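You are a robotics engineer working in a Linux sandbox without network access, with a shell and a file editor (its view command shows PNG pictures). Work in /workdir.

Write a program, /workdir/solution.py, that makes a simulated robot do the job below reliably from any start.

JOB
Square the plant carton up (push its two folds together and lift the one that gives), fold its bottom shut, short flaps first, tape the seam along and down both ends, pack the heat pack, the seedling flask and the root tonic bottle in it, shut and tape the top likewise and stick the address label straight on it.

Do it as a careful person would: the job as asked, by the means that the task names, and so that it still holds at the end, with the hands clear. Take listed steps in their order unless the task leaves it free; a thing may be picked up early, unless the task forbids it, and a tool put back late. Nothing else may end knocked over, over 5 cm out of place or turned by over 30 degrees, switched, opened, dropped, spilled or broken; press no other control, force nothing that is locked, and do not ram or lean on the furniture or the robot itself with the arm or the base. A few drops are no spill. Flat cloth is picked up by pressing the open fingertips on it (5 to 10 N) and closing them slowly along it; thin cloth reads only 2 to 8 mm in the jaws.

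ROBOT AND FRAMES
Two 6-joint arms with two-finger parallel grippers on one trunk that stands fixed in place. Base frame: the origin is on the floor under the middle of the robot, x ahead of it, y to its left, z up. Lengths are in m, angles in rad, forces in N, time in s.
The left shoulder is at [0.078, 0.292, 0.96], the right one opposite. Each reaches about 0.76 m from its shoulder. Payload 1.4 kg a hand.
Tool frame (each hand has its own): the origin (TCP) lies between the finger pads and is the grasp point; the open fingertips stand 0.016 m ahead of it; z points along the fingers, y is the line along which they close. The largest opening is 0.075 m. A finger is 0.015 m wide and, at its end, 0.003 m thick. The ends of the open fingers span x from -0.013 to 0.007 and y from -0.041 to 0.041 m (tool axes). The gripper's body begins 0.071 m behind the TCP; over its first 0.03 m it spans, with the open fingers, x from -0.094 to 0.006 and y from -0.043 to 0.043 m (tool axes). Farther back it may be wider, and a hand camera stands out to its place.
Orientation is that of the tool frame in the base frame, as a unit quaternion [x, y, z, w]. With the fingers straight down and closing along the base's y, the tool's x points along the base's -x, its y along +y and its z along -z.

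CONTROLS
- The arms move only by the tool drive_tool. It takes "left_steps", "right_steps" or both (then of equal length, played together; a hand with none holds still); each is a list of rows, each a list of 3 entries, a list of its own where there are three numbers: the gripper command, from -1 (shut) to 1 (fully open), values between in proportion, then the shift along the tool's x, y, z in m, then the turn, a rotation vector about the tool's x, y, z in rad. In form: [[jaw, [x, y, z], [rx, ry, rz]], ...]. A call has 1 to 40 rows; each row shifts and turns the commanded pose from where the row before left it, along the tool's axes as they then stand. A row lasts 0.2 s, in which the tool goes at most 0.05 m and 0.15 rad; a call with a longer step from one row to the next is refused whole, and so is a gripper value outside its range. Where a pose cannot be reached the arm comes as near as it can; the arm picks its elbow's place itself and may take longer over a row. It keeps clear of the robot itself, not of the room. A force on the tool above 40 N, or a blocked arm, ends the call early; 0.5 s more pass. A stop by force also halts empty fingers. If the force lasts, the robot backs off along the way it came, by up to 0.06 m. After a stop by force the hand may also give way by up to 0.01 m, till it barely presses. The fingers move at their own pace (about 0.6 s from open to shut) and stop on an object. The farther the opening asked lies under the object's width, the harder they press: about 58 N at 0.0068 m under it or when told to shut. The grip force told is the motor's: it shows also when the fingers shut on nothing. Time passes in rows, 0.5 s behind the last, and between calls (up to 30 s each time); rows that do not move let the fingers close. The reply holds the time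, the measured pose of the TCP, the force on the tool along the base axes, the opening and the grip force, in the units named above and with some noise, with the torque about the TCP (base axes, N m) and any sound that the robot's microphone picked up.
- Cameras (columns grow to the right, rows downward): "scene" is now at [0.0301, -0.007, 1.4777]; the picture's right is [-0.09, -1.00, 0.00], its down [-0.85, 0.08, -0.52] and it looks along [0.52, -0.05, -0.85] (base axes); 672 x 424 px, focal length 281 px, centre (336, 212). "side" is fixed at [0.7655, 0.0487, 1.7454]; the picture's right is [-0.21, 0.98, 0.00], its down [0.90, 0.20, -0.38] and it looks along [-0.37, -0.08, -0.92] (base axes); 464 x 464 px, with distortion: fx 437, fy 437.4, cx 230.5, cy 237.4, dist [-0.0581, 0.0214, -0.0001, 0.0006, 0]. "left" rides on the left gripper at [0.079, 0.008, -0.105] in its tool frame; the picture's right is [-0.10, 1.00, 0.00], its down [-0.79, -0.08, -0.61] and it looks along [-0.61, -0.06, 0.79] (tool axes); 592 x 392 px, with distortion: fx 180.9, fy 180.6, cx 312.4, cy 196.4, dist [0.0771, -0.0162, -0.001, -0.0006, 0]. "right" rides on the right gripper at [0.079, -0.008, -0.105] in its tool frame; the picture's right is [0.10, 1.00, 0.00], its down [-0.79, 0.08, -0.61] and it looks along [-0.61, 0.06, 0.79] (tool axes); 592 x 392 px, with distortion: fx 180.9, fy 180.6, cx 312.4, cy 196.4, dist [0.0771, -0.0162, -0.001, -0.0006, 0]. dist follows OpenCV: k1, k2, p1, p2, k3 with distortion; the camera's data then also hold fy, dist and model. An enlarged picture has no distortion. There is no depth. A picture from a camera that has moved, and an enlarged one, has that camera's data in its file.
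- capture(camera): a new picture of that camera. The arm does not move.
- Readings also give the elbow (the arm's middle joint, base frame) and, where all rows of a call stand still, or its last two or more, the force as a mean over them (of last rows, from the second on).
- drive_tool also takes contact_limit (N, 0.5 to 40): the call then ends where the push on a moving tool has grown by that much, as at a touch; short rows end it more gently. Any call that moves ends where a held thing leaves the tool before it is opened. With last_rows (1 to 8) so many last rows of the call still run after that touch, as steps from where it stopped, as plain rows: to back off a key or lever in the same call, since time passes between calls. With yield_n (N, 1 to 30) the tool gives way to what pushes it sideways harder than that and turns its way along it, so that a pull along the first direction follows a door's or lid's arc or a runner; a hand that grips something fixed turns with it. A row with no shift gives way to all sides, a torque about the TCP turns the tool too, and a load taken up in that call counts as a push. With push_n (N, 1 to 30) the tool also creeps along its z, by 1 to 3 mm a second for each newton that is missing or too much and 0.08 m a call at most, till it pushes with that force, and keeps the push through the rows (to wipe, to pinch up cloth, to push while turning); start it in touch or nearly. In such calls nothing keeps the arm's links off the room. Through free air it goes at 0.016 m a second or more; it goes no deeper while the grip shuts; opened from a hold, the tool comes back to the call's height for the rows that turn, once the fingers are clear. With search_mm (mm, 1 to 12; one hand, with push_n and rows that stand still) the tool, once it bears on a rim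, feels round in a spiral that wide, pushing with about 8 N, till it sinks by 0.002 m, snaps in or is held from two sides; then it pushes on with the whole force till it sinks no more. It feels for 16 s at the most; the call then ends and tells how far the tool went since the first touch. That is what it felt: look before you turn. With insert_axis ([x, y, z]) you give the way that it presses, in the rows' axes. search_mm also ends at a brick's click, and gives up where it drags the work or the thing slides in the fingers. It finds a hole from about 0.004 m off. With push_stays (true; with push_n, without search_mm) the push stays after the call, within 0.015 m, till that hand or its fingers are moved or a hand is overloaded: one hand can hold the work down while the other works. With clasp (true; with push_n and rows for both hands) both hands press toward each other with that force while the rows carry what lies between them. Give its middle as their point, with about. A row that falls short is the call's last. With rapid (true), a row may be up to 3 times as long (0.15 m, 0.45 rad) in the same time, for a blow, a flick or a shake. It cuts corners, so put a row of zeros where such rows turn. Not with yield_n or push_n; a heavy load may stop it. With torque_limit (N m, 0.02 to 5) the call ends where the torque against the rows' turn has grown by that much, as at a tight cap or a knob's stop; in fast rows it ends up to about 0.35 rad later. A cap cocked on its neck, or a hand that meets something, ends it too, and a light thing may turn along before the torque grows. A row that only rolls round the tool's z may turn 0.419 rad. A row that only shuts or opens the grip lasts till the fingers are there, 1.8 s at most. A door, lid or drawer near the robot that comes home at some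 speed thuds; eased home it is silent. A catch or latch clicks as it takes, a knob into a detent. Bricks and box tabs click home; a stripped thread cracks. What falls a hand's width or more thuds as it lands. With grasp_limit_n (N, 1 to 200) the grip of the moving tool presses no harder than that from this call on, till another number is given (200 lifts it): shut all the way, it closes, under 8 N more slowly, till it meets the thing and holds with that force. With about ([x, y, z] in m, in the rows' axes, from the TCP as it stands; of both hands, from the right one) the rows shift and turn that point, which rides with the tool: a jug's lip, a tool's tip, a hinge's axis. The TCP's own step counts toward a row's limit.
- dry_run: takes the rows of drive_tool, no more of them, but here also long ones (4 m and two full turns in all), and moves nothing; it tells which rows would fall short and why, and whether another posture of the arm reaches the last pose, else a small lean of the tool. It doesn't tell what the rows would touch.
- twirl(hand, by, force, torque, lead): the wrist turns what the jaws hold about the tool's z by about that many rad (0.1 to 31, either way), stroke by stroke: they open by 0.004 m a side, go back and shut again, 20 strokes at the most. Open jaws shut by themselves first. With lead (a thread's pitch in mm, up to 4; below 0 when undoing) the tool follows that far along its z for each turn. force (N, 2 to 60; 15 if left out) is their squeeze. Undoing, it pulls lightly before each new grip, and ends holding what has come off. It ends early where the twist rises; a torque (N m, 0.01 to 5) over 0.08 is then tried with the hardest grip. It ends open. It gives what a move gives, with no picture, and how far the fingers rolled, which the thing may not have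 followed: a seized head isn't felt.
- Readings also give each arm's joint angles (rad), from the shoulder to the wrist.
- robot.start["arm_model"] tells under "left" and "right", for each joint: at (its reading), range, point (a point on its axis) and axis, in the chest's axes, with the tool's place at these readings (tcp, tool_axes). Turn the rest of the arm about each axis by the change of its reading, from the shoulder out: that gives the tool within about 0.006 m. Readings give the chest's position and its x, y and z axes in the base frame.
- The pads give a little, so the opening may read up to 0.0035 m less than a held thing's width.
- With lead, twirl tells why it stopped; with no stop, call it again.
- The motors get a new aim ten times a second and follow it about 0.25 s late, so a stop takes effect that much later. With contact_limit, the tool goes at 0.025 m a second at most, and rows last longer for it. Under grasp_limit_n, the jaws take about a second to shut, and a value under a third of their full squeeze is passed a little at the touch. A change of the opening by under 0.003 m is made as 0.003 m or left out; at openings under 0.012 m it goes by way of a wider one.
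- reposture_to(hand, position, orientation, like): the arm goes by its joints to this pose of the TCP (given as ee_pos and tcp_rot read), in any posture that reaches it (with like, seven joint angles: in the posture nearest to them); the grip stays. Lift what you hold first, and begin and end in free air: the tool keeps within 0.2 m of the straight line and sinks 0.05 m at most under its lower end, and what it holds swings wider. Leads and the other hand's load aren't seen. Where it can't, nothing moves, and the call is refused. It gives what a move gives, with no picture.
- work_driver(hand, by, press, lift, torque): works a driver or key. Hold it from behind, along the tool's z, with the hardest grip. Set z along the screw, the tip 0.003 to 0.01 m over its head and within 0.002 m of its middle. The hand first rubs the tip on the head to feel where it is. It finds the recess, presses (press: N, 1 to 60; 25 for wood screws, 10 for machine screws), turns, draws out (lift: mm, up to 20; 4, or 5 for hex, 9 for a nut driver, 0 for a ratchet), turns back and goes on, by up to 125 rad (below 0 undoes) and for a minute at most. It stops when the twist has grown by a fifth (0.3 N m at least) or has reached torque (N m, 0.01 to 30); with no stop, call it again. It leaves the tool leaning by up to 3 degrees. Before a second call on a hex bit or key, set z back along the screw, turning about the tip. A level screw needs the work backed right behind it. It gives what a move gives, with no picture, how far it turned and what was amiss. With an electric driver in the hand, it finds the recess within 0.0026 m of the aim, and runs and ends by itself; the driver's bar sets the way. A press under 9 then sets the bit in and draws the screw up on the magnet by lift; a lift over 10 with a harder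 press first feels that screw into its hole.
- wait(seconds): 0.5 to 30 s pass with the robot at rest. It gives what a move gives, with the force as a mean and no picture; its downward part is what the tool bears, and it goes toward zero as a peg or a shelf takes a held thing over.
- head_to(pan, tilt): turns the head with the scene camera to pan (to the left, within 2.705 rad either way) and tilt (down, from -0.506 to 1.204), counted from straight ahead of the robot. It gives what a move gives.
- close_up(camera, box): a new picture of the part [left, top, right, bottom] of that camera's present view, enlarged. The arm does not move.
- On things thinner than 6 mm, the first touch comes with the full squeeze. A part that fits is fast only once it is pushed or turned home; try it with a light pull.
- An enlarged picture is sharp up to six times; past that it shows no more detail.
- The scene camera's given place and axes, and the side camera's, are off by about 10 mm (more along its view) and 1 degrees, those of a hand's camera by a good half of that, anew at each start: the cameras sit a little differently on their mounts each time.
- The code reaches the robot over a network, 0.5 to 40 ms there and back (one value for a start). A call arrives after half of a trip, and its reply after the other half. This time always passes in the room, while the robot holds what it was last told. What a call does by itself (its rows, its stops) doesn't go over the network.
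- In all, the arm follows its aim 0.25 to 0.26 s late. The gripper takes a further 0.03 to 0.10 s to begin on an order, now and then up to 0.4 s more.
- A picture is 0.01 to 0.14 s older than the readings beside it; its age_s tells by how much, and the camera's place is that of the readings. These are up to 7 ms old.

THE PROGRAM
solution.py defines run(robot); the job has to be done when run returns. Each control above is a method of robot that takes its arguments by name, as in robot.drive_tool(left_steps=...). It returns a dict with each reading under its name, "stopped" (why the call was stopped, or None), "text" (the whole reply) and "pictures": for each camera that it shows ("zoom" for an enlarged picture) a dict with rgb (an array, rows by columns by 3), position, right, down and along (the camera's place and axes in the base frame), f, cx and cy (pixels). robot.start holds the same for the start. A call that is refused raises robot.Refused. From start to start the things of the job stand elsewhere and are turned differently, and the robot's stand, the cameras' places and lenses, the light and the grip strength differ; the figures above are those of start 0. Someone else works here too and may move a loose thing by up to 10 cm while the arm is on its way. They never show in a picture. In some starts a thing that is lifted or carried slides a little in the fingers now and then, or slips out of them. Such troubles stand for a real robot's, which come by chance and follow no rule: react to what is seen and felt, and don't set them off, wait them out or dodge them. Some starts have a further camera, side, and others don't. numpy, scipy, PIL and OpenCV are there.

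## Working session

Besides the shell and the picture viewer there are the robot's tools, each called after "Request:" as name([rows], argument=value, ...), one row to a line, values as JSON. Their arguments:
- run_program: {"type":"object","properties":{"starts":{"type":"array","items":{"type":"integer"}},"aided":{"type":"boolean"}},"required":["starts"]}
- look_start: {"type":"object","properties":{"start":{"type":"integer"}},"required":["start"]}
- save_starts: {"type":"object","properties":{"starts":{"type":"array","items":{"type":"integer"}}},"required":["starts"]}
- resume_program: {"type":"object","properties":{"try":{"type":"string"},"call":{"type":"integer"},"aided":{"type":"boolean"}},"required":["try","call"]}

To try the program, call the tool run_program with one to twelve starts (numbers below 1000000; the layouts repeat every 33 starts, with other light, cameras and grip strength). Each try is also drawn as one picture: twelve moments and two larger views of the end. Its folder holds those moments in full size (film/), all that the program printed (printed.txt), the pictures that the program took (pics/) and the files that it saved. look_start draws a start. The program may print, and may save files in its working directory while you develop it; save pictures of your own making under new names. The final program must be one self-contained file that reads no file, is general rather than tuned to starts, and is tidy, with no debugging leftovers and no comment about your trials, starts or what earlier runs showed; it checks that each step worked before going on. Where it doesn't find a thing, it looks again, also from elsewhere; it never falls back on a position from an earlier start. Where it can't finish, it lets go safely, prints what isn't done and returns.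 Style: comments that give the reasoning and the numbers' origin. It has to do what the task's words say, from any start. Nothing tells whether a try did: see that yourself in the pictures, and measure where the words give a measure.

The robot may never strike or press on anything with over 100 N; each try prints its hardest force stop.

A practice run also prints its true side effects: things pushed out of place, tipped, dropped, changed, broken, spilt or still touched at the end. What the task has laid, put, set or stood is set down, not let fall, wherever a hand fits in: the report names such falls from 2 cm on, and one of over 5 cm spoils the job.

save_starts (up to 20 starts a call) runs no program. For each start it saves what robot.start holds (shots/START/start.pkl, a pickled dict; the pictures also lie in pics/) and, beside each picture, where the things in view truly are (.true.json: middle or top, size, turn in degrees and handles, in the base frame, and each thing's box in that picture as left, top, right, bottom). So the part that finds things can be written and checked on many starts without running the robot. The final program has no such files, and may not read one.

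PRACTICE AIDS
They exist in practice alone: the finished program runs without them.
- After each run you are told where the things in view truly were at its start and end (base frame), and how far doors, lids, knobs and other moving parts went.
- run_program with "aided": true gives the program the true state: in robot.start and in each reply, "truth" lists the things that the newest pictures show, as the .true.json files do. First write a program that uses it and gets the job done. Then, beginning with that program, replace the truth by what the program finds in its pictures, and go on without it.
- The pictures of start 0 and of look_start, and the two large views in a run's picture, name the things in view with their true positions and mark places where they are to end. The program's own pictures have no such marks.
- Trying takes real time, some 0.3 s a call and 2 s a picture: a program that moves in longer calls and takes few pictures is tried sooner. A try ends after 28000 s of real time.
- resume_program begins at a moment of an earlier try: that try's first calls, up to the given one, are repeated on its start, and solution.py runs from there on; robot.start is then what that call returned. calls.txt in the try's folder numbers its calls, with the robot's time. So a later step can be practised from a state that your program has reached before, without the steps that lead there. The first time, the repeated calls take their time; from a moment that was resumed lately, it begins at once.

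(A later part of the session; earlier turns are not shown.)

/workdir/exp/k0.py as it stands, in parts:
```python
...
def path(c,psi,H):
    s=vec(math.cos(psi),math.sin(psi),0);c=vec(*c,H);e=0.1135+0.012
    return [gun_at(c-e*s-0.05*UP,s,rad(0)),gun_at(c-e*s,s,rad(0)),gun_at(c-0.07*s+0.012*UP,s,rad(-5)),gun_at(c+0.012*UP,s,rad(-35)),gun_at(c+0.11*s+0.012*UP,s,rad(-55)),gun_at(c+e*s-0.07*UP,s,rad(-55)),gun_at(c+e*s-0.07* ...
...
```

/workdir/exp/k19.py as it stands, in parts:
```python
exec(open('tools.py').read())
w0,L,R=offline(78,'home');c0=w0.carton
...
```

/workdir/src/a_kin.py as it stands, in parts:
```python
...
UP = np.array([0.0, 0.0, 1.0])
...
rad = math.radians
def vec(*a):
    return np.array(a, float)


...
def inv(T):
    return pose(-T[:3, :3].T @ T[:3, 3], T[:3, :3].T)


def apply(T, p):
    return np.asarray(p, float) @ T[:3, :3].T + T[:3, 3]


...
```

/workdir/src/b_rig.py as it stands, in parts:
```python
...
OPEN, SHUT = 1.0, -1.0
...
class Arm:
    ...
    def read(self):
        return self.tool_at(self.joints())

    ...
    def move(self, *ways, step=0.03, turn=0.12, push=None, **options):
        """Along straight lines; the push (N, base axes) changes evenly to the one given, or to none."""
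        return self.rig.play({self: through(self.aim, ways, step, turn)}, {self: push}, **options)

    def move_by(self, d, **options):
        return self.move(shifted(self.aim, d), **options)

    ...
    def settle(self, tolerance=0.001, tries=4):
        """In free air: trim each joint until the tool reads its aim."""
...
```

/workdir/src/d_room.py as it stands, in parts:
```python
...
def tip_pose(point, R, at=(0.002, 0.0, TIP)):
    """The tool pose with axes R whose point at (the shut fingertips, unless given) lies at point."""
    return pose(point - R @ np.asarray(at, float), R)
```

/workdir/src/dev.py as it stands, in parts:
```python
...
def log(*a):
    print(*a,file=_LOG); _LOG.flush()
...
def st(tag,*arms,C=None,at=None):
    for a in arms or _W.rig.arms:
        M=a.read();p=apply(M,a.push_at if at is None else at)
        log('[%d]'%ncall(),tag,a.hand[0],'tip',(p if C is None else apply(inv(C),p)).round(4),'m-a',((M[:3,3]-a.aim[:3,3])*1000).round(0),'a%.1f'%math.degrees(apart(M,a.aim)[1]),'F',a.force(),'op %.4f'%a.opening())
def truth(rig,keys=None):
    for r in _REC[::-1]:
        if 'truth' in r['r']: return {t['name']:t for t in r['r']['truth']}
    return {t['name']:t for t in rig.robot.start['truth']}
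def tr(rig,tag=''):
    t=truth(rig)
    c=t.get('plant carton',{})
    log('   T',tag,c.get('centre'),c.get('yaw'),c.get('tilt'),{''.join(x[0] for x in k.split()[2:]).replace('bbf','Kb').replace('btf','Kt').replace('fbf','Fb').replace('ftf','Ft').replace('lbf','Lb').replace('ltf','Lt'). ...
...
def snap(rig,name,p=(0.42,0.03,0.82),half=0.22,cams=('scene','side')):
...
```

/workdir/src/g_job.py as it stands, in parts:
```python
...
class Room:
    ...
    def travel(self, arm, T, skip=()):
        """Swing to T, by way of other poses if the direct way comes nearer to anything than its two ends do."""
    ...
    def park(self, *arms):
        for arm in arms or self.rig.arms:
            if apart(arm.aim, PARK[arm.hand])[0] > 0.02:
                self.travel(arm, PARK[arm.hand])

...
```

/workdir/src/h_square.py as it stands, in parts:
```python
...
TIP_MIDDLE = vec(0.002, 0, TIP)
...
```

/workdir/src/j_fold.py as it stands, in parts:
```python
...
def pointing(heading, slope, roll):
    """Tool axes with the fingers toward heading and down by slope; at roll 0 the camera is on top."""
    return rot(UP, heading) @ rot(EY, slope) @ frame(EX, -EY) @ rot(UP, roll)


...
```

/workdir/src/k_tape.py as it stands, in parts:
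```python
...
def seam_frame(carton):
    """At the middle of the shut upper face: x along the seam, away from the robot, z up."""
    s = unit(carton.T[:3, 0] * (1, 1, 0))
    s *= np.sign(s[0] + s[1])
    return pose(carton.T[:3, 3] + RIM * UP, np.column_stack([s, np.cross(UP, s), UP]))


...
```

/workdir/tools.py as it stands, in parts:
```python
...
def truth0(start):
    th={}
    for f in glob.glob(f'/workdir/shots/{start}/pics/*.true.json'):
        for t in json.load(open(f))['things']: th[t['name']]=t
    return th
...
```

View /tmp/a.png

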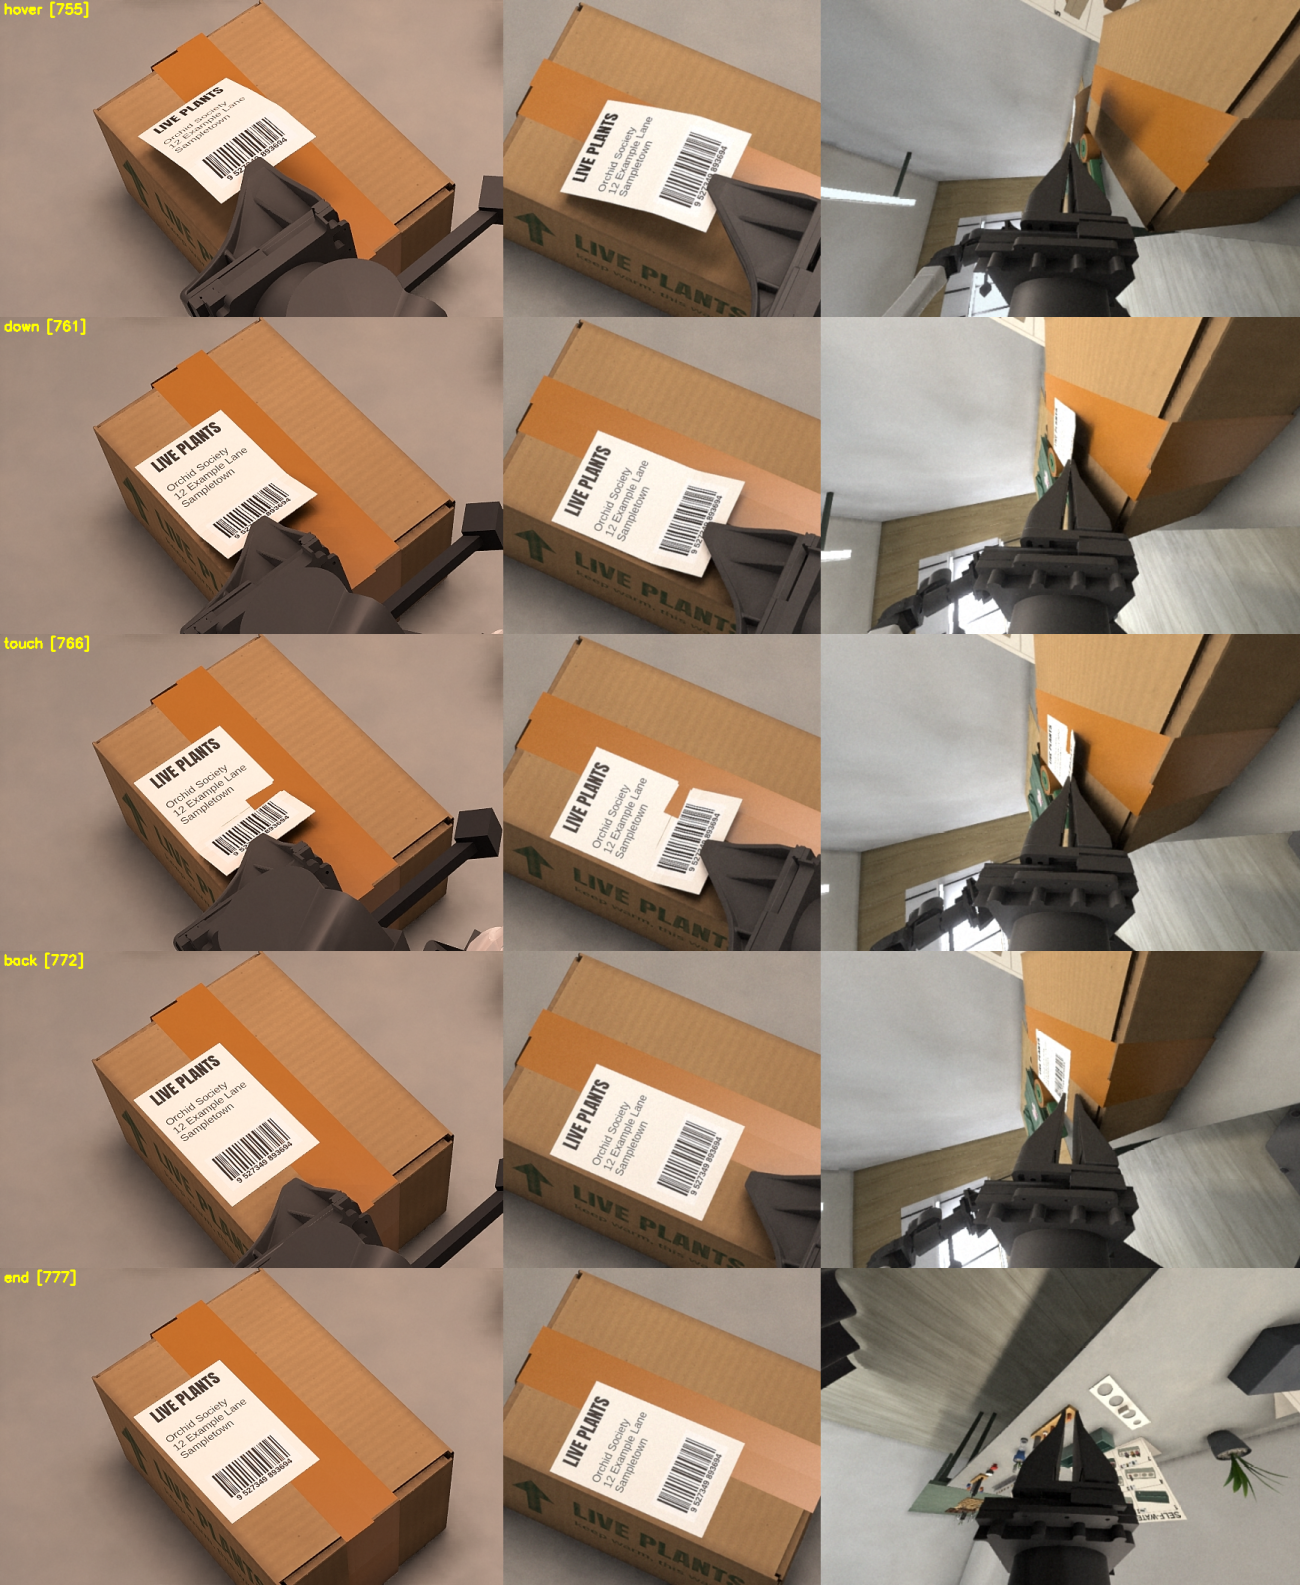

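```bash
cd /workdir; cat > exp/e52.py <<'EOF'
def main(w):
    rig=w.rig;L,R=rig.arms
    S=seam_frame(w.carton)
    def P(x,z,sl,y=0.036): return S@tip_pose(vec(x,y,z),pointing(0,rad(sl),rad(90)),TIP_MIDDLE)
    def D(tag):
        snap(rig,tag,p=apply(S,(-0.01,0.02,0.01)),half=0.11,cams=('scene','side'))
        if 'MOCK' not in globals():
            t=truth(rig).get('address label');log('   L',t and (apply(inv(S),vec(*t['centre'])+(0.006,0.003,0)),t['yaw'],t['tilt'],t['foot_top_z']),rig.reply.get('heard'));tr(rig)
    R.jaw=SHUT
    w.travel(R,P(0.05,0.02,50));R.settle()
    R.move(P(0.05,0.002,50),step=0.005);R.move(R.aim,push=-3*UP);st('touch',R,C=S)
    for x in (0.025,0,-0.025,-0.05):
        R.move(P(x,0.002,50),step=0.005,push=-3*UP);st('wipe',R,C=S)
    R.move_by(0.02*UP);D('w1')
    R.move(P(0.05,0.02,50));R.move(P(0.05,0.002,50),step=0.005);R.move(R.aim,push=-7*UP);st('touch',R,C=S)
    for x in (0.025,0,-0.025,-0.05):
        R.move(P(x,0.002,50),step=0.005,push=-7*UP);st('wipe',R,C=S)
    R.move_by(0.02*UP);w.park();D('w2')
EOF
./mockrun exp/e52.py 81 laid | tail -22; ./mk exp/e52.py 81 laid
```

```text
WARN  rows 164
resume try runs/081_start17 call 777
```

Request:
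resume_program(try="runs/081_start17", call=777, aided=true)

```text
start 17: the program ran to its end; ended at 1266 s after 25 calls; force stops 0; side effects: none; picture: runs/082_start17/film.png
truly, at the start (base frame, m): plant carton middle [0.467, 0.049, 0.742], turned -86.0 degrees; heat pack middle [0.593, 0.217, 0.751], turned 60.0 degrees; plant carton inside top [0.418, 0.046, 0.818], turned -86.0 degrees; seedling flask middle [0.442, 0.234, 0.779], turned 173.0 degrees; root tonic bottle middle [0.711, 0.214, 0.781], turned 143.0 degrees; address label middle [0.585, -0.263, 0.815], turned -128.0 degrees; plant carton back bottom flap middle [0.383, -0.106, 0.751], turned to 0.0 degrees (shut 90.0, open 0.0); plant carton front bottom flap middle [0.374, 0.044, 0.742], turned to 0.0 degrees (shut 90.0, open 0.0); plant carton left bottom flap middle [0.375, 0.079, 0.748], turned to 0.0 degrees (shut 90.0, open 0.0); plant carton back wall middle [0.477, -0.1, 0.751], turned to 178.0 degrees (shut 90.0, open 0.0); plant carton left wall middle [0.465, 0.085, 0.748], turned to 2.0 degrees (shut 90.0, open 0.0); plant carton back top flap middle [0.57, -0.094, 0.751], turned to 0.0 degrees (shut 90.0, open 0.0); plant carton front top flap middle [0.561, 0.055, 0.742], turned to 0.0 degrees (shut 90.0, open 0.0); plant carton left top flap middle [0.555, 0.09, 0.748], turned to 0.0 degrees (shut 90.0, open 0.0); green tape gun middle [0.517, 0.37, 0.769], turned 1.0 degrees
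truly, at the end (base frame, m): plant carton middle [0.415, -0.104, 0.797], turned -143.0 degrees; address label middle [0.348, -0.013, 0.855], turned -52.0 degrees; pot deck middle [0.518, -0.595, 0.754], turned -2.0 degrees; parts block middle [0.408, -0.82, 0.748], turned -90.0 degrees; level float middle [0.408, -0.863, 0.789], turned -90.0 degrees; green tape gun middle [0.528, 0.368, 0.769], turned 2.0 degrees
truly, parts that move: plant carton back bottom flap turns from 90 (shut) to 0 (open) degrees: 0 at the start, 0 to 0 on the way, 0 at the end; plant carton front bottom flap turns from 90 (shut) to 0 (open) degrees: 0 at the start, 0 to 0 on the way, 0 at the end; plant carton left bottom flap turns from 90 (shut) to 0 (open) degrees: 0 at the start, 0 to 0 on the way, 0 at the end; plant carton back wall turns from 90 (shut) to 0 (open) degrees: 178 at the start, 91.3 to 178 on the way, 91.3 at the end; plant carton left wall turns from 90 (shut) to 0 (open) degrees: 2 at the start, 2 to 88.7 on the way, 88.7 at the end; plant carton back top flap turns from 90 (shut) to 0 (open) degrees: 0 at the start, 0 to 90.5 on the way, 90.5 at the end; plant carton front top flap turns from 90 (shut) to 0 (open) degrees: 0 at the start, 0 to 90.5 on the way, 90.4 at the end; plant carton left top flap turns from 90 (shut) to 0 (open) degrees: 0 at the start, 0 to 93.3 on the way, 93.2 at the end
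```

```bash
cd /workdir; R=$(./last); ./lg 170 | tail -22; ./mont 2 800 $R/s_*.png
```

```text
[784] touch r tip [0.0489 0.0372 0.0012] m-a [-2.  0. -1.] a0.5 F [-2.4 -5.6  6. ] op 0.0000
[785] wipe r tip [0.0311 0.0368 0.0025] m-a [5. 4. 0.] a1.2 F [ 7.6  7.  -0.1] op 0.0000
[786] wipe r tip [0.0056 0.0362 0.0027] m-a [5. 3. 0.] a1.1 F [7.8 6.3 1.3] op 0.0000
[787] wipe r tip [-0.0205  0.0363  0.0024] m-a [3. 3. 0.] a1.0 F [3.7 3.2 1.8] op 0.0000
[788] wipe r tip [-0.0451  0.037   0.0025] m-a [3. 3. 0.] a0.8 F [5.2 3.1 2.3] op 0.0000
   L (array([-0.0149,  0.0398,  0.0005]), -55.0, 0, [0.854, 0.855]) None
   T  [0.484, -0.057, 0.797] -146.0 90 {'Kt': 90.5,  'Ft': 90.4, 'Lt': 93.2,  'Rt': 94.6, }
[794] touch r tip [ 0.0485  0.0382 -0.0004] m-a [-2.  1. -2.] a0.9 F [1.4 2.7 9.9] op 0.0000
[795] wipe r tip [0.0323 0.0387 0.0007] m-a [ 5.  6. -1.] a1.2 F [6.6 6.7 2.1] op 0.0000
[796] wipe r tip [0.0063 0.0384 0.0007] m-a [ 4.  5. -1.] a0.8 F [5.1 4.4 4.9] op 0.0000
[797] wipe r tip [-0.0186  0.0386  0.0006] m-a [ 4.  5. -2.] a1.0 F [4.3 4.5 3.8] op 0.0000
[798] wipe r tip [-0.0442  0.0379  0.0009] m-a [ 4.  4. -1.] a0.9 F [5.  3.6 4.2] op 0.0000
   L (array([-0.1038,  0.0348,  0.0005]), -52.0, 0, [0.854, 0.855]) None
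   T  [0.415, -0.104, 0.797] -143.0 90 {}
```

View /tmp/a.png

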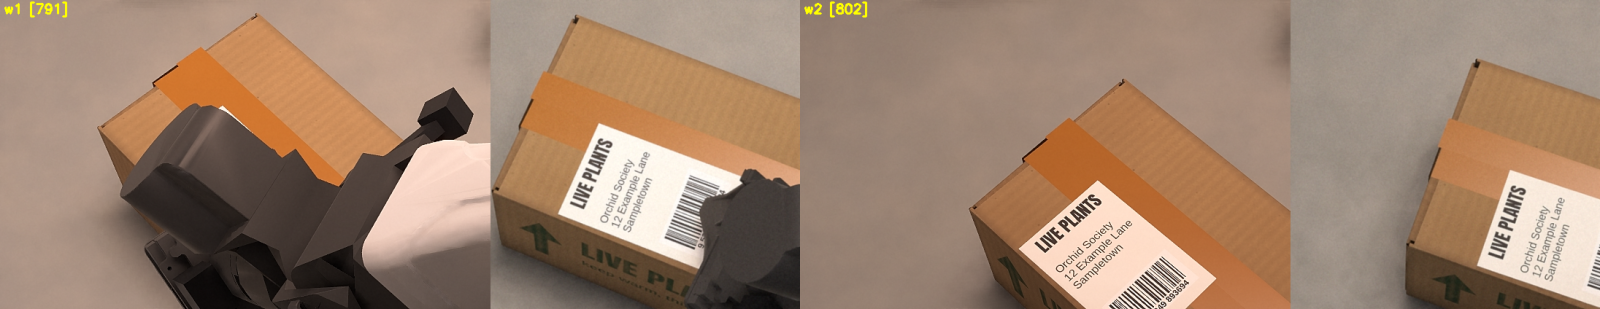

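```bash
cd /workdir
cat src/c_see.py src/e_cal.py
```

```text
# ------------------------------------------------------------------- cameras

TABLE = 0.74            # height of the work top in the base frame


class View:
    """A picture with its camera: T holds the picture's right, down and along as columns."""

    def __init__(self, picture, T=None):
        self.rgb = picture["rgb"]
        if T is None:
            u, _, vt = np.linalg.svd(np.column_stack([picture["right"], picture["down"], picture["along"]]))
            T = pose(picture["position"], u @ vt)
        self.T = T
        self.f = vec(picture["f"], picture.get("fy", picture["f"]))
        self.c = vec(picture["cx"], picture["cy"]) - 0.5
        self.dist = np.array(picture["dist"], float) if picture.get("dist") is not None else None
        self.size = vec(self.rgb.shape[1], self.rgb.shape[0])

    def project(self, points, T=None):
        p = apply(inv(self.T if T is None else T), points)
        n = p[..., :2] / np.maximum(p[..., 2:], 1e-3)
        if self.dist is not None:
            k1, k2, p1, p2, _ = self.dist
            x, y = n[..., 0], n[..., 1]
            r2 = np.minimum(x * x + y * y, 4.0)
            k = 1 + k1 * r2 + k2 * r2 * r2
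            n = np.stack([x * k + 2 * p1 * x * y + p2 * (r2 + 2 * x * x),
                          y * k + p1 * (r2 + 2 * y * y) + 2 * p2 * x * y], -1)
        return n * self.f + self.c

    def rays(self, pixels):
        n = (np.asarray(pixels, float) - self.c) / self.f
        if self.dist is not None:
            n = cv2.undistortPoints(n.reshape(-1, 1, 2), np.eye(3), self.dist).reshape(n.shape)
        return np.concatenate([n, np.ones_like(n[..., :1])], -1) @ self.T[:3, :3].T

    def on_plane(self, pixels, z):
        d = self.rays(pixels)
        return self.T[:3, 3] + d * ((z - self.T[2, 3]) / d[..., 2:])

    def sample(self, image, points):
        """The image (this view's size) looked up at a grid of points in the base frame."""
        uv = self.project(points).astype(np.float32)
        return cv2.remap(image, uv[..., 0], uv[..., 1], cv2.INTER_LINEAR)

    def box_round(self, points, margin=0.1):
        uv = self.project(points)
        low, high = uv.min(0), uv.max(0)
        pad = margin * (high - low).max()
        return [*np.maximum(low - pad, 0), *np.minimum(high + pad, self.size)]


def blur(image, sigma):
    return cv2.GaussianBlur(image, (0, 0), sigma)


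def hsv_of(rgb):
    """Hue (degrees), saturation and value (0 to 1) once the grey of the work top is made neutral."""
    f = blur(rgb.astype(np.float32), 0.8) / 255
    top, low = f.max(2), f.min(2)
    grey = f[(top - low < 0.25 * top) & (top > 0.3) & (top < 0.9)]
    if len(grey) > 500:
        tint = np.median(grey, 0)
        f = f * (tint.mean() / tint).astype(np.float32)
    return cv2.split(cv2.cvtColor(f, cv2.COLOR_RGB2HSV))


def warmth(rgb):
    """Red less blue: high on lit card, low on the work top, the print, shadows and the robot."""
    f = rgb.astype(np.float32)
    return f[..., 0] - f[..., 2]


def along_edges(edges, spacing=0.008):
    """Sample points, tangents and inward directions of edges given as (from, to, inward)."""
    points, tangents, inward = [], [], []
    for a, b, inside in edges:
        a, b = np.asarray(a, float), np.asarray(b, float)
        n = max(2, int(np.linalg.norm(b - a) / spacing))
        points += [a + (b - a) * (i + 0.5) / n for i in range(n)]
        tangents += [unit(b - a)] * n
        inward += [np.asarray(inside, float)] * n
    return np.array(points), np.array(tangents), np.array(inward)


def find_edges(view, image, points, tangents, inward, reach, least, usable=None):
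    """For each model point, the nearest strong step of the image across its edge, rising inward.

    Returns which points found one, where (pixels), and the edge's normal in the picture.
    """
    uv = view.project(points)
    t = view.project(points + 1e-3 * tangents) - uv
    t /= np.maximum(np.linalg.norm(t, axis=1, keepdims=True), 1e-9)
    normal = np.column_stack([-t[:, 1], t[:, 0]])
    normal *= np.where(np.sum((view.project(points + 1e-3 * inward) - uv) * normal, 1) < 0, -1, 1)[:, None]
    s = np.arange(-reach - 1.5, reach + 1.51, 0.5)
    grid = (uv[:, None] + s[None, :, None] * normal[:, None]).astype(np.float32)
    profile = sum(cv2.remap(image, *np.moveaxis(grid + k * t[:, None].astype(np.float32), 2, 0), cv2.INTER_LINEAR)
                  for k in (-1, 0, 1)) / 3
    rise = profile[:, 4:] - profile[:, :-4]
    s = s[2:-2]
    best = np.argmax((rise * (1 - 0.5 * (s / (reach + 0.5)) ** 2))[:, 1:-1], 1) + 1
    rows = np.arange(len(uv))
    a, b, c = rise[rows, best - 1], rise[rows, best], rise[rows, best + 1]
    peak = s[best] + 0.25 * np.clip((a - c) / np.minimum(a - 2 * b + c, -1e-6), -1, 1)
    found = uv + peak[:, None] * normal
    ok = (b > least) & np.all((grid[:, [0, -1]] > 1) & (grid[:, [0, -1]] < view.size - 2), (1, 2))
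    if usable is not None:
        ok &= cv2.remap(usable, *np.moveaxis(grid, 2, 0), cv2.INTER_NEAREST).min(1) > 0
    return ok, found, normal


def robust_fit(residual, x, sigma, rounds=3, scale=0.7):
    """Gauss-Newton on residual(x) in pixels with Cauchy weights; sigma is each unknown's spread about 0."""
    x, sigma = np.array(x, float), np.asarray(sigma, float)
    for _ in range(rounds):
        r = residual(x)
        J = np.column_stack([(residual(x + e) - r) / 1e-5 for e in np.eye(len(x)) * 1e-5])
        for _ in range(4):
            w = 1 / (1 + (r / scale) ** 2) / scale ** 2
            step = -np.linalg.solve(J.T @ (J * w[:, None]) + np.diag(sigma ** -2), J.T @ (w * r) + x / sigma ** 2)
            x, r = x + step, r + J @ step
    return x


def nudged(T, x):
    """T shifted by x[:3] and turned by x[3:6] in its own axes."""
    return T @ pose(x[:3], cv2.Rodrigues(np.array(x[3:6], float))[0])


def flat_pose(x, y, yaw, z=TABLE):
    return pose((x, y, z), rot(UP, yaw))


# ---------------------------------------------------------- the flat carton
# Measured on the carton: inside 0.22 x 0.15, walls 0.111 high, flaps 0.075, board 0.0035 thick.
# Flat, its frame has x toward the top flaps (the printed arrow), y to the left and z = 0 on the work top.

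LENGTH, WIDTH, HEIGHT, FLAP, BOARD = 0.22, 0.15, 0.111, 0.0755, 0.0035
FLAT_HALF = ((HEIGHT + 2 * FLAP) / 2, (LENGTH + WIDTH) / 2)
FLAT_TOP = 0.0125


def flat_edges():
    """Edges of the upper layer and of the printed arrow, with the side on which the lit card lies."""
    z, h = FLAT_TOP, FLAT_HALF[0]
    edges = []
    for s in (1, -1):
        edges += [((s * h, -0.180, z), (s * h, 0.030, z), -s * EX),
                  ((s * 0.060, -0.182, z), (s * 0.128, -0.182, z), EY),
                  ((s * 0.060, 0.032, z), (s * 0.126, 0.032, z), -EY),
                  ((s * 0.060, 0.039, z - 0.0005), (s * 0.124, 0.039, z - 0.0005), EY),
                  ((s * 0.060, 0.182, 0.0075), (s * 0.124, 0.182, 0.0075), -EY),
                  ((-0.029, s * 0.0056, z), (0.003, s * 0.0056, z), s * EY),
                  ((0.0065, s * 0.0164, z), (0.032, s * 0.001, z), s * EY)]
    edges += [((-0.05, -0.185, z), (0.05, -0.185, z), EY)]
    return along_edges(edges, 0.006)


def card_mask(view):
    h, s, v = hsv_of(view.rgb)
    return ((h > 18) & (h < 42) & (s > 0.30) & (s < 0.72) & (v > 0.22)).astype(np.float32)


def plan_grid(x0, x1, y0, y1, z, cell):
    xs, ys = np.arange(x0, x1, cell), np.arange(y0, y1, cell)
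    return np.stack(np.broadcast_arrays(xs[:, None], ys[None, :], z), -1)


def find_rectangle(mask, grid, half, yaws, rim):
    """Where in a plan view a rectangle is fullest and the rim round it emptiest: (x, y, turn), fill less rim."""
    cell = grid[1, 0, 0] - grid[0, 0, 0]
    k = np.arange(-math.ceil((math.hypot(*half) + rim) / cell), math.ceil((math.hypot(*half) + rim) / cell) + 1) * cell
    best = (None, -1.0)
    for yaw in yaws:
        c, s = math.cos(yaw), math.sin(yaw)
        out = np.maximum(np.abs(c * k[:, None] + s * k) - half[0], np.abs(c * k - s * k[:, None]) - half[1])
        inside = np.clip(0.5 - out / cell, 0, 1)
        ring = np.clip(0.5 - (out - rim) / cell, 0, 1) - inside
        score = cv2.filter2D(mask, -1, inside / inside.sum() - ring / ring.sum(), borderType=cv2.BORDER_CONSTANT)
        row, col = np.unravel_index(np.argmax(score), score.shape)
        if score[row, col] > best[1]:
            best = (vec(*grid[row, col, :2], yaw), score[row, col])
    return best


def find_flat(view):
    """The card-coloured patch of the flat carton's size, or None."""
    grid = plan_grid(0.15, 0.80, -0.45, 0.50, TABLE + FLAT_TOP, 0.003)
    place, score = find_rectangle(view.sample(card_mask(view), grid), grid, FLAT_HALF, np.radians(np.arange(-60, 61, 2)),
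                                  0.03)
    return place if score > 0.7 else None


def fit_flat(view, guess):
    """x, y and turn of the flat carton from its edges."""
    points, tangents, inward = flat_edges()
    image, x = blur(warmth(view.rgb), 0.8), np.zeros(3)
    for reach in (14, 7, 3):
        C = flat_pose(*(guess + x))
        ok, found, normal = find_edges(view, image, apply(C, points), tangents @ C[:3, :3].T, inward @ C[:3, :3].T,
                                       reach, 8)
        x = robust_fit(lambda x: np.sum((view.project(apply(flat_pose(*(guess + x)), points)) - found) * normal, 1)[ok],
                       x, (0.05, 0.05, 0.3), scale=reach / 4)
    return guess + x


# --------------------------------------------------------------- calibration
# The hands truly lie some degrees from where the motors read them, and the cameras sit askew on their
# mounts. The flat carton is a large target of known size, so a few looks at it from each hand give every
# joint's zero offset, the cameras' mounts and the carton's place, all in one frame.

PARK = {h: fk(h, vec(SIDE[h] * 0.9, 0.1, 1.6, 1.2, 0, 0)) for h in HANDS}      # high and out at the sides
HAND_CAMERA = vec(0.079, 0.0, -0.105)


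class Eyes:
    """Pictures with their cameras' corrected places."""

    def __init__(self, rig):
        self.rig = rig
        self.fix = {"scene": np.eye(4)}     # scene: a correction in the base frame, as the head keeps still
        self.wide = {}                      # each camera's last whole view, without its picture's pixels
        self.mount = {}                     # hand: the true camera pose in the true tool frame

    def placed(self, camera, picture):
        view = View(picture)
        if camera == "scene":
            view.T = self.fix["scene"] @ view.T
        else:
            told = inv(self.rig.arm(camera).motor_pose()) @ view.T
            view.T = self.rig.arm(camera).read() @ self.fix.get(camera, np.eye(4)) @ told
        return view

    def look(self, camera="scene"):
        picture = self.rig.picture(camera)
        self.wide[camera] = View(picture)
        if camera != "scene":
            self.mount[camera] = inv(self.rig.arm(camera).motor_pose()) @ self.wide[camera].T
        return self.placed(camera, picture)

    def lens(self, camera):
        """The camera's whole view as it now stands, to aim with; it holds no new picture."""
        view = copy.copy(self.wide[camera])
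        if camera == "scene":
            view.T = self.fix["scene"] @ view.T
        else:
            view.T = self.rig.arm(camera).read() @ self.fix.get(camera, np.eye(4)) @ self.mount[camera]
        return view

    def close(self, points, camera="scene", margin=0.1):
        """An enlarged picture of these points, or None if they are out of view."""
        box = self.lens(camera).box_round(points, margin)
        if min(box[2] - box[0], box[3] - box[1]) < 12:
            return None
        return self.placed(camera, self.rig.picture(camera, box))


def corners(C, half, z0=0.0, z1=None):
    return apply(C, [(a * half[0], b * half[1], z) for a in (-1, 1) for b in (-1, 1)
                     for z in ([z0] if z1 is None else [z0, z1])])


def calibration_poses(hand, C, count):
    """Hand poses that look at the carton from well above the things, as unlike in their joints as may be."""
    rng, poses = np.random.default_rng(0), []
    for _ in range(20000):
        camera = C[:3, 3] + rng.uniform((-0.25, -0.25, 0.24), (0.05, 0.25, 0.40))
        sight = C[:3, 3] + rng.normal(0, 0.03, 3) * (1, 1, 0) - camera
        R = frame(sight, rot(UP, rng.uniform(-2, 2)) @ EY) @ rot(EY, rng.uniform(0.1, 0.3))
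        T = pose(camera - R @ HAND_CAMERA, R)
        q, margin = ik(hand, T)
        if margin > 0.12 and T[2, 3] > 0.90 and T[0, 3] > 0.25 and SIDE[hand] * T[1, 3] > -0.15 and q[2] < 2.4:
            poses.append((T, q))
            if len(poses) == 200:
                break
    chosen = [poses[0]]
    while len(chosen) < count:
        chosen.append(max(poses, key=lambda a: min(np.linalg.norm((a[1] - b[1]) * (2, 1.5, 1.5, 1, 1.5, 0.6))
                                                   for b in chosen)))
    return [T for T, _ in sorted(chosen, key=lambda a: a[1][5])]


def not_fingers(view):
    dark = cv2.morphologyEx((view.rgb.max(2) < 0.45 * np.percentile(view.rgb.max(2), 70)).astype(np.uint8),
                            cv2.MORPH_OPEN, np.ones((7, 7)))
    return 1 - cv2.dilate(dark, np.ones((9, 9)))


def sight_flat(view, C):
    """Turn the camera until the carton's patch, then its edges, fit. Returns the edge points found."""
    grid = plan_grid(-0.17, 0.17, -0.22, 0.22, 0.01, 0.012).reshape(-1, 3)
    inside = np.where(np.all(np.abs(grid[:, :2]) < FLAT_HALF, 1), 1.0, -1.0)
    grid, free, T0 = apply(C, grid), not_fingers(view), view.T
    patch = blur((2 * card_mask(view) - 1) * free, 2)

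    def score(x):
        uv = view.project(grid, nudged(T0, x)).astype(np.float32)
        return cv2.remap(patch, uv[None, :, 0], uv[None, :, 1], cv2.INTER_LINEAR)[0] @ inside

    x = np.zeros(6)
    for step in (0.04, 0.02, 0.01, 0.005):
        for _ in range(8):
            x = max([x] + [x + s * step * e for e in np.diag((0, 0, 0.2, 1, 1, 1))[2:] for s in (-1, 1)], key=score)
    points, tangents, inward = flat_edges()
    P, image = apply(C, points), blur(warmth(view.rgb), 0.6)
    for reach in (8, 5, 3, 2):
        view.T = nudged(T0, x)
        ok, found, normal = find_edges(view, image, P, tangents @ C[:3, :3].T, inward @ C[:3, :3].T, reach, 6, free)
        x = robust_fit(lambda x: np.sum((view.project(P, nudged(T0, x)) - found) * normal, 1)[ok],
                       x, [0.03] * 3 + [0.1] * 3, scale=reach / 6)
    return points[ok], found[ok], normal[ok]


def solve_offsets(sightings, guess, x):
    """x: the carton's place (3), then for each hand its joint offsets (6), camera mount error (6) and shift (3)."""
    def residuals(x):
        C, out = flat_pose(*(guess + x[:3])), []
        for hand, q, mount, view, points, found, normal in sightings:
            own = x[3:18] if hand == "left" else x[18:]
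            T = nudged(shifted(fk(hand, q + own[:6]), own[12:]) @ mount, own[6:12])
            out.append(np.sum((view.project(apply(C, points), T) - found) * normal, 1))
        return out

    # Spreads as the robot's description gives them; a picture's points err together, hence the factor 1/5.
    sigma = np.r_[0.012, 0.012, 0.012, ([0.012] * 3 + [0.04] * 3 + [0.005] * 3 + [0.008] * 3 + [0.01] * 3) * 2] / 5
    for scale in (8, 3, 1, 0.6):
        x = robust_fit(lambda x: np.concatenate(residuals(x)), x, sigma * scale / 0.6, 2, scale)
    return x, [np.median(np.abs(r)) for r in residuals(x)]


def see_flat(eyes):
    guess = find_flat(eyes.look())
    if guess is None:
        return None, None
    view = eyes.close(corners(flat_pose(*guess), FLAT_HALF), margin=0.06)
    return fit_flat(view, guess), view


def calibrate(rig, eyes):
    """Returns whether the offsets could be found."""
    guess, scene = see_flat(eyes)
    if guess is None:
        return False
    sightings, x = [], np.zeros(33)
    for hand in HANDS:
        for T in calibration_poses(hand, flat_pose(*guess), 9):
            rig.arm(hand).swing(T)
            view = eyes.look(hand)
            seen = sight_flat(view, flat_pose(*guess))
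            if len(seen[0]) > 50:
                sightings.append((hand, rig.arm(hand).joints(), eyes.mount[hand], view, *seen))
        rig.arm(hand).swing(PARK[hand])
    after, _ = see_flat(eyes)
    if after is None or np.abs(after - guess).max() > 0.003 or not sightings:
        return False                        # the carton was moved meanwhile
    x, errors = solve_offsets(sightings, guess, x)
    sightings = [s for s, e in zip(sightings, errors) if e < 1.5]
    if min(sum(s[0] == h for s in sightings) for h in HANDS) < 6:
        return False
    x, errors = solve_offsets(sightings, guess, x)
    note("calibration", np.round(errors, 1))
    for hand, own in zip(HANDS, (x[3:18], x[18:])):
        rig.arm(hand).set_offset(own[:6], own[12:])
        eyes.fix[hand] = nudged(eyes.mount[hand], own[6:12]) @ inv(eyes.mount[hand])

    # The scene camera: the edges it saw of the carton must fall where the hands found them.
    points, tangents, inward = flat_edges()
    seen, C, T0 = flat_pose(*guess), flat_pose(*(guess + x[:3])), scene.T
    ok, found, normal = find_edges(scene, blur(warmth(scene.rgb), 0.8), apply(seen, points),
                                   tangents @ seen[:3, :3].T, inward @ seen[:3, :3].T, 5, 8)
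    y = np.zeros(6)
    for scale in (20, 5, 1):
        y = robust_fit(lambda y: np.sum((scene.project(apply(C, points), nudged(T0, y)) - found) * normal, 1)[ok],
                       y, vec(0.006, 0.006, 0.01, 0.012, 0.012, 0.012) * scale / 4, 2, scale)
    note("scene", y, guess + x[:3])
    eyes.fix["scene"] = nudged(T0, y) @ inv(T0) @ eyes.fix["scene"]
    return True
```

```bash
cd /workdir; cat > exp/v1.py <<'EOF'
exec(open('tools.py').read())
rows=[]
for k in ('heat pack','seedling flask','root tonic bottle','address label','green tape gun'):
    ims=[]
    for s in range(0,36):
        for cam in ('side','scene'):
            f=f'shots/{s}/pics/000_{cam}.png'
            if not os.path.exists(f): continue
            t={t['name']:t for t in json.load(open(f[:-4]+'.true.json'))['things']}.get(k)
            if t is None: continue
            im=cv2.imread(f);b=t['box'];c=((b[0]+b[2])/2,(b[1]+b[3])/2);r=max(b[2]-b[0],b[3]-b[1])*0.8
            ims.append(cv2.resize(cv2.getRectSubPix(im,(int(2*r),int(2*r)),c),(88,88),interpolation=cv2.INTER_CUBIC));cv2.putText(ims[-1],'%d'%s,(0,10),0,0.4,(0,255,255));break
    ims+=[np.zeros((88,88,3),np.uint8)]*(36-len(ims))
    rows+=[np.hstack(ims[:18]),np.hstack(ims[18:])]
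cv2.imwrite('/tmp/a.png',np.vstack(rows))
EOF
python3 exp/v1.py; for s in 0 1 2 3 4 5 6 7; do python3 -c "
import pickle;d=pickle.load(open('shots/$s/start.pkl','rb'));print([ (k,v) for k,v in d.items() if 'head' in k], d['pictures']['scene']['position'],d['pictures']['scene']['f'])"; done
```

```text
[('head pan, tilt', [-0.093, 1.025])] [ 0.0301 -0.007   1.4777] 281.0
[('head pan, tilt', [-0.227, 1.033])] [ 0.0273 -0.0169  1.4775] 288.8
[('head pan, tilt', [0.099, 0.998])] [0.0315 0.0078 1.4803] 251.2
[('head pan, tilt', [-0.192, 1.059])] [ 0.0259 -0.014   1.4756] 313.6
[('head pan, tilt', [-0.019, 0.929])] [ 0.0369 -0.0016  1.4858] 298.2
[('head pan, tilt', [0.098, 1.021])] [0.0299 0.0075 1.4785] 311.2
[('head pan, tilt', [0.29, 0.923])] [0.0339 0.0239 1.4863] 274.4
[('head pan, tilt', [-0.094, 0.997])] [ 0.0318 -0.0074  1.4804] 272.4Traceback (most recent call last):
  File "/workdir/exp/v1.py", line 11, in <module>
    im=cv2.imread(f);b=t['box'];c=((b[0]+b[2])/2,(b[1]+b[3])/2);r=max(b[2]-b[0],b[3]-b[1])*0.8
                       ~^^^^^^^
KeyError: 'box'
```

View /tmp/a.png

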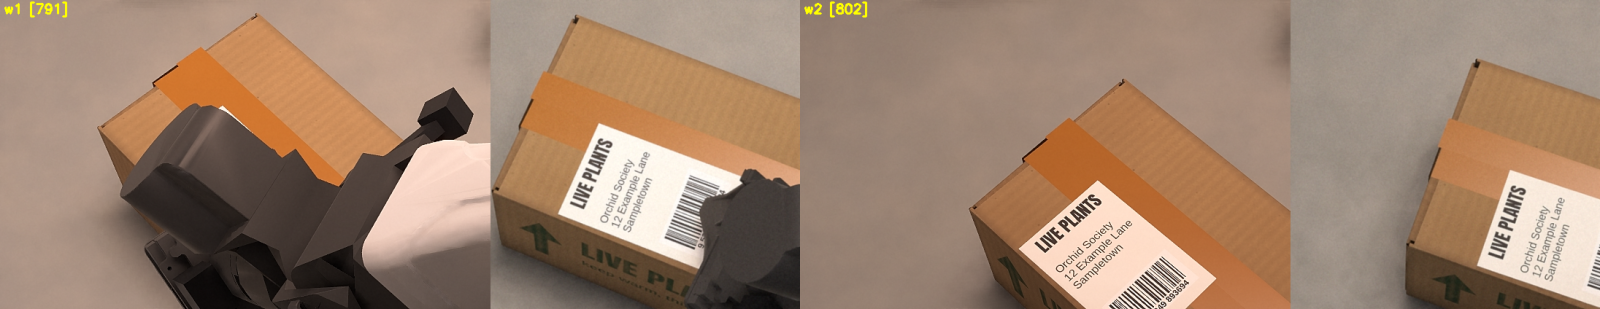

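```bash
cd /workdir; cat src/l_pack.py src/x_job.py; sed -n 70,140p tools.py; cat mockrun
```

```text
# -------------------------------------------------------------------- packing
# Hand and camera together are 0.2 m long, and the carton 0.22 m. To reach its floor with the heat pack, the hand
# goes in lengthwise. Flask and bottle are tall enough for the camera to stay outside, over a long flap; they stand
# at mid-length, where the short flaps pass them by as they are creased.

HALF = {"heat pack": (0.045, 0.025, 0.011), "flask": (0.0265, 0.0265, 0.0395), "bottle": (0.019, 0.019, 0.041)}
ITEM_GRIP = 12          # N
PACKING_HEADING = rad(-37)      # of the carton's length: straight away from the left shoulder


def item_thing(name, T):
    return Thing(T, HALF[name], name != "heat pack")


def item_grip(name, slope, back, depth):
    """In the item's frame: the fingertips this far back from its middle and under its top."""
    return tip_pose(vec(-back, 0, HALF[name][2] - depth), pointing(0, rad(slope), math.pi), TIP_MIDDLE)


# For each item: the grip, the width in the jaws, and the item's place in a frame on the carton's floor.
PACKING = {"heat pack": (item_grip("heat pack", 72, 0.02, 0.015), 0.05, pose((0.058, -0.02, 0.018), rot(EX, rad(-8)))),
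           "flask": (item_grip("flask", 93, 0, 0.016), 0.053, pose((-0.002, 0.038, 0.040), rot(UP, rad(-90)))),
           "bottle": (item_grip("bottle", 90, 0, 0.013), 0.023, pose((-0.011, -0.04, 0.043), rot(UP, rad(90))))}


def lean_in(arm, T, point):
    """T, tipped about point toward the arm's shoulder by as little as brings it well within reach."""
    axis = np.cross(point - (BASE_X, SIDE[arm.hand] * BASE_Y, 0), UP)
    tipped = [turned(T, point, axis, a) for a in np.radians(np.arange(0, 42, 2))]
    return next((P for P in tipped if arm.margin(P) > 0.1), T)


class Packing(Taping):
    """The left hand puts the items in from above; those that stand too far off for that are fetched nearer first."""

    def floor(self):
        return shifted(level_frame(self.carton, 1), (TABLE + BOARD - self.carton.T[2, 3]) * UP)

    def room_at(self, arm, T, opening=MAX_OPENING):
        """The room at T and on the way up from it. The fingers alone may come close to the table."""
        if arm.margin(T) < 0.04:
            return -1.0
        body = self.balls(arm, T, opening)[len(self.held[arm.hand]) + FINGER_BALLS:]
        return min((body[:, 2] - body[:, 3]).min() - TABLE,
                   *(self.gap(arm, P, ("table", "arm"), opening) for P in (T, self.above(arm, T, 0.03), self.above(arm, T, 0.06))))

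    def above(self, arm, T, height):
        return lean_in(arm, shifted(T, height * UP), T[:3, 3] + height * UP)

    def plan_take(self, name, grips, skews=(0,)):
        """The room, the tool's pose and the grip for taking this item; of equal ones, the first grip."""
        arm, I, best = self.rig.left, self.things[name].T, (-1.0, None, None)
        turns = np.arange(0, 360, 12) if self.things[name].is_round else np.add.outer(skews, (0, 180)).ravel()
        for grip in grips:
            for turn in np.radians(turns):
                T = I @ pose(R=rot(UP, turn)) @ grip
                P = lean_in(arm, T, T[:3, 3])
                tilt = apart(P, T)[1]
                if tilt < rad(7):
                    best = max(best, (min(self.room_at(arm, P), 0.008) + 0.001 * min(arm.margin(P), 0.5) - 0.01 * tilt, P, grip), key=lambda b: b[0])
            if best[0] > 0.008:
                break
        return best

    def take(self, name, T, grip, width):
        arm = self.rig.left
        arm.jaw, arm.push_at = OPEN, TIP_MIDDLE
        self.travel(arm, self.above(arm, T, 0.06))
        arm.move(self.above(arm, T, 0.03))
        arm.settle(0.002)
        arm.move(T, step=0.012)
        arm.settle()
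        note("take", name, arm.grip(SHUT, ITEM_GRIP), width)
        thing = self.things.pop(name)
        self.held["left"] = placed_balls(inv(grip), item_thing(name, pose()).shell())
        arm.move(self.above(arm, T, 0.03), self.above(arm, T, 0.06), step=0.015)

    def set_down(self, name, I, grip, width, height):
        """Lower the item from this height to its place I, let go of it with little play, and rise again."""
        arm = self.rig.left
        way = [lean_in(arm, shifted(I @ grip, h * UP), I[:3, 3] + h * UP) for h in np.linspace(height, 0, 7)]
        self.travel(arm, way[0])
        arm.move(way[1])
        arm.settle(0.002)
        if DEBUG: DEBUG("over")
        arm.move(*way[2:], step=0.012)
        arm.settle(0.002, 2)
        arm.move_by(-0.002 * UP)
        if DEBUG: DEBUG("in")
        arm.grip(jaw_for(width + 0.009))
        self.held["left"] = np.zeros((0, 4))
        arm.move(*way[-2::-1], step=0.02)
        self.things[name] = item_thing(name, pose(I[:3, 3], rot(UP, math.atan2(I[1, 0], I[0, 0]))))

    def fetch(self, name):
        """Stand the item on a free spot near enough for the packing grip."""
        arm, is_round = self.rig.left, self.things[name].is_round
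        grips = [item_grip(name, slope, back, depth) for slope in (70, 60, 50, 42, 35)
                 for back, depth in (((0, 0.03), (0, 0.042)) if is_round else ((0.02, 0.016), (0, 0.016), (-0.02, 0.016)))]
        room, T, grip = self.plan_take(name, grips, (0, -12, 12))
        note("fetch", name, room)
        if room < 0.002:
            raise Failed("the %s cannot be reached" % name)
        others = [t for other, t in self.things.items() if other != name]
        spots = [pose((BASE_X + r * math.cos(a), BASE_Y + r * math.sin(a), TABLE + HALF[name][2]), rot(UP, a))
                 for r in (0.42, 0.39, 0.45, 0.36) for a in np.radians(np.arange(-20, 36, 5))]
        spots = [I for I in spots if I[0, 3] > self.table_edge + 0.06]
        I = max(spots, key=lambda I: min(0.03, clearance(placed_balls(I, item_thing(name, pose()).shell()), others) - 0.01,
                                         *(clearance(body_balls("left", I @ g, MAX_OPENING), others) for g in (grip, PACKING[name][0]))))
        width = 2 * HALF[name][1]
        self.take(name, T, grip, width)
        self.set_down(name, I, grip, width, 0.06)

    def pack(self, name):
        grip, width, place = PACKING[name]
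        room, T, _ = self.plan_take(name, [grip])
        note("pack", name, room)
        if room < 0.004:
            self.fetch(name)
            if DEBUG: DEBUG("fetched")
            room, T, _ = self.plan_take(name, [grip])
            note("pack", name, room)
        self.take(name, T, grip, width)
        self.set_down(name, self.floor() @ place, grip, width, 0.21)
        del self.things[name]


class Job(Packing):
    def __init__(self, robot):
        self.rig = Rig(robot)
        self.eyes = Eyes(self.rig)
        Room.__init__(self, self.rig)

import traceback
WARN={};NOTES=[]
def _warn(kind,v):
    fn=[f for f in traceback.extract_stack() if '/src/' in f.filename and '/b_rig' not in f.filename and '/g_job' not in f.filename]
    k=(fn[-1].name+':%d'%fn[-1].lineno if fn else '?',kind);WARN[k]=min(WARN.get(k,9),v)
def _setreply(rig):
    for a in rig.arms:
        T=fk(a.hand,a.solve(a.aim)[0]);rig.reply[a.hand+'_ee_pos']=T[:3,3];rig.reply[a.hand+'_tcp_rot']=Rotation.from_matrix(T[:3,:3]).as_quat()
        rig.reply[a.hand+'_opening']=max((a.jaw+1)/2*MAX_OPENING,getattr(a,'holds',0));rig.reply[a.hand+'_contact_force']=[0,0,0]
def _mockplay(self,paths,pushes=None,**o):
    w=self.job;n=max(len(p) for p in paths.values())
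    for i in range(n):
        for a,p in paths.items():
            f=(pushes or {}).get(a);f=np.zeros(3) if f is None else np.asarray(f,float)
            a.push=f[i] if f.ndim==2 else a.push+(f-a.push)/(n-i)
            a.told=a.command(p[min(i,len(p)-1)],a.push)
        T={a:body_balls(a.hand,a.told,(a.jaw+1)/2*MAX_OPENING) for a in self.arms};g=balls_gap(*T.values())
        if g<0.03: _warn('told arms',g)
        for a in paths:
            if own_gap(T[a])<0.01: _warn(a.hand+' told own',own_gap(T[a]))
            if ik(a.hand,a.told)[1]<0.01: _warn(a.hand+' told margin',ik(a.hand,a.told)[1])
            if apart(a.told,a.aim)[0]>0.12: _warn(a.hand+' told far',-apart(a.told,a.aim)[0])
        _setreply(self);B={a:w.balls(a) for a in self.arms}
        g=balls_gap(*B.values())
        if g<-0.004: _warn('arms',g)
        for a in paths:
            if a.margin(a.aim)<0.03: _warn(a.hand+' margin',a.margin(a.aim))
            if own_gap(B[a])<0.02: _warn(a.hand+' own',own_gap(B[a]))
            for k,t in w.things.items():
                if k!='carton' and t.gap(B[a])<0.003: _warn(a.hand+' '+k,t.gap(B[a]))
    self.rows+=n+3
    return None
def mock(start=None,w=None):
    Rig.play=_mockplay;Rig.call=lambda *a,**k:None
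    if w is None:
        w=job0(start);things=w.things;rig=Rig.__new__(Rig);rig.reply={}
        for h in HANDS: rig.reply.update({h+'_ee_pos':PARK[h][:3,3],h+'_tcp_rot':Rotation.from_matrix(PARK[h][:3,:3]).as_quat(),h+'_opening':0.075})
        rig.left,rig.right=rig.arms=[Arm(rig,h) for h in HANDS];w.rig=rig;w.eyes=None;Room.__init__(w,rig);w.things=things
        w.set_carton(lying(flat_pose(*true_flat(start)),FLAT_ANGLE))
    w.rig.job=w;w.rig.rows=0
    def see(guess=None,shear=False):
        if guess is not None: w.set_carton(guess)
        return 0.0
    w.see_carton=see
    def sf(eyes):
        C=w.carton.as_flat();return vec(C[0,3],C[1,3],math.atan2(C[1,0],C[0,0])),None
    globals()['see_flat']=sf;globals()['note']=lambda *a:NOTES.append(' '.join(str(np.round(x,3)) if isinstance(x,(float,np.ndarray)) else str(x) for x in a));NOTES.clear()
    WARN.clear();return w
def warns(): return '; '.join('%s %s %.3f'%(*k,v) for k,v in WARN.items())
def why(w,arm,way,cartons,op):
    names=['joint','own','table']+[k for k in w.things if k!='carton'];out=[]
    depth=(TIP-hand_balls(op)[:,2])/0.07
    for T,c in zip(way,cartons):
        g=w.gaps(arm,T,('arm','carton'),op);cg=c.gaps(w.balls(arm,T,op)[len(w.held[arm.hand]):]);cg[:len(depth)]=np.where(depth>0.2,cg[:len(depth)]/np.clip(depth,0.2,1),1)
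        q=arm.solve(T)[0];m=np.minimum(q-Q_LOW,Q_HIGH-q);n=names[g.argmin()]
        if n=='joint': n='q%d'%(m.argmin()+1) if m.min()/8<g.min()+1e-4 else 'reach'
        out.append('%s %.0f'%((n,g.min()*1000) if g.min()<cg.min() else ('c%d'%cg.argmin(),cg.min()*1000)))
    return ' | '.join(out)
#!/usr/bin/env python3
"""./mockrun exp/X.py RUN ckpt : run an experiment on the mock"""
import sys
exec(open('/workdir/tools.py').read())
w=loadck(int(sys.argv[2]),sys.argv[3]);mock(w=w)
def _no(*a,**k): pass
snap=tr=st=ckpt=cheat=_no;log=print
Rig.picture=_no
Eyes.look=_no
MOCK=True
exec(open(sys.argv[1]).read())
try: main(w)
finally: print('\n'.join(NOTES));print('WARN',warns(),'rows',w.rig.rows)
```

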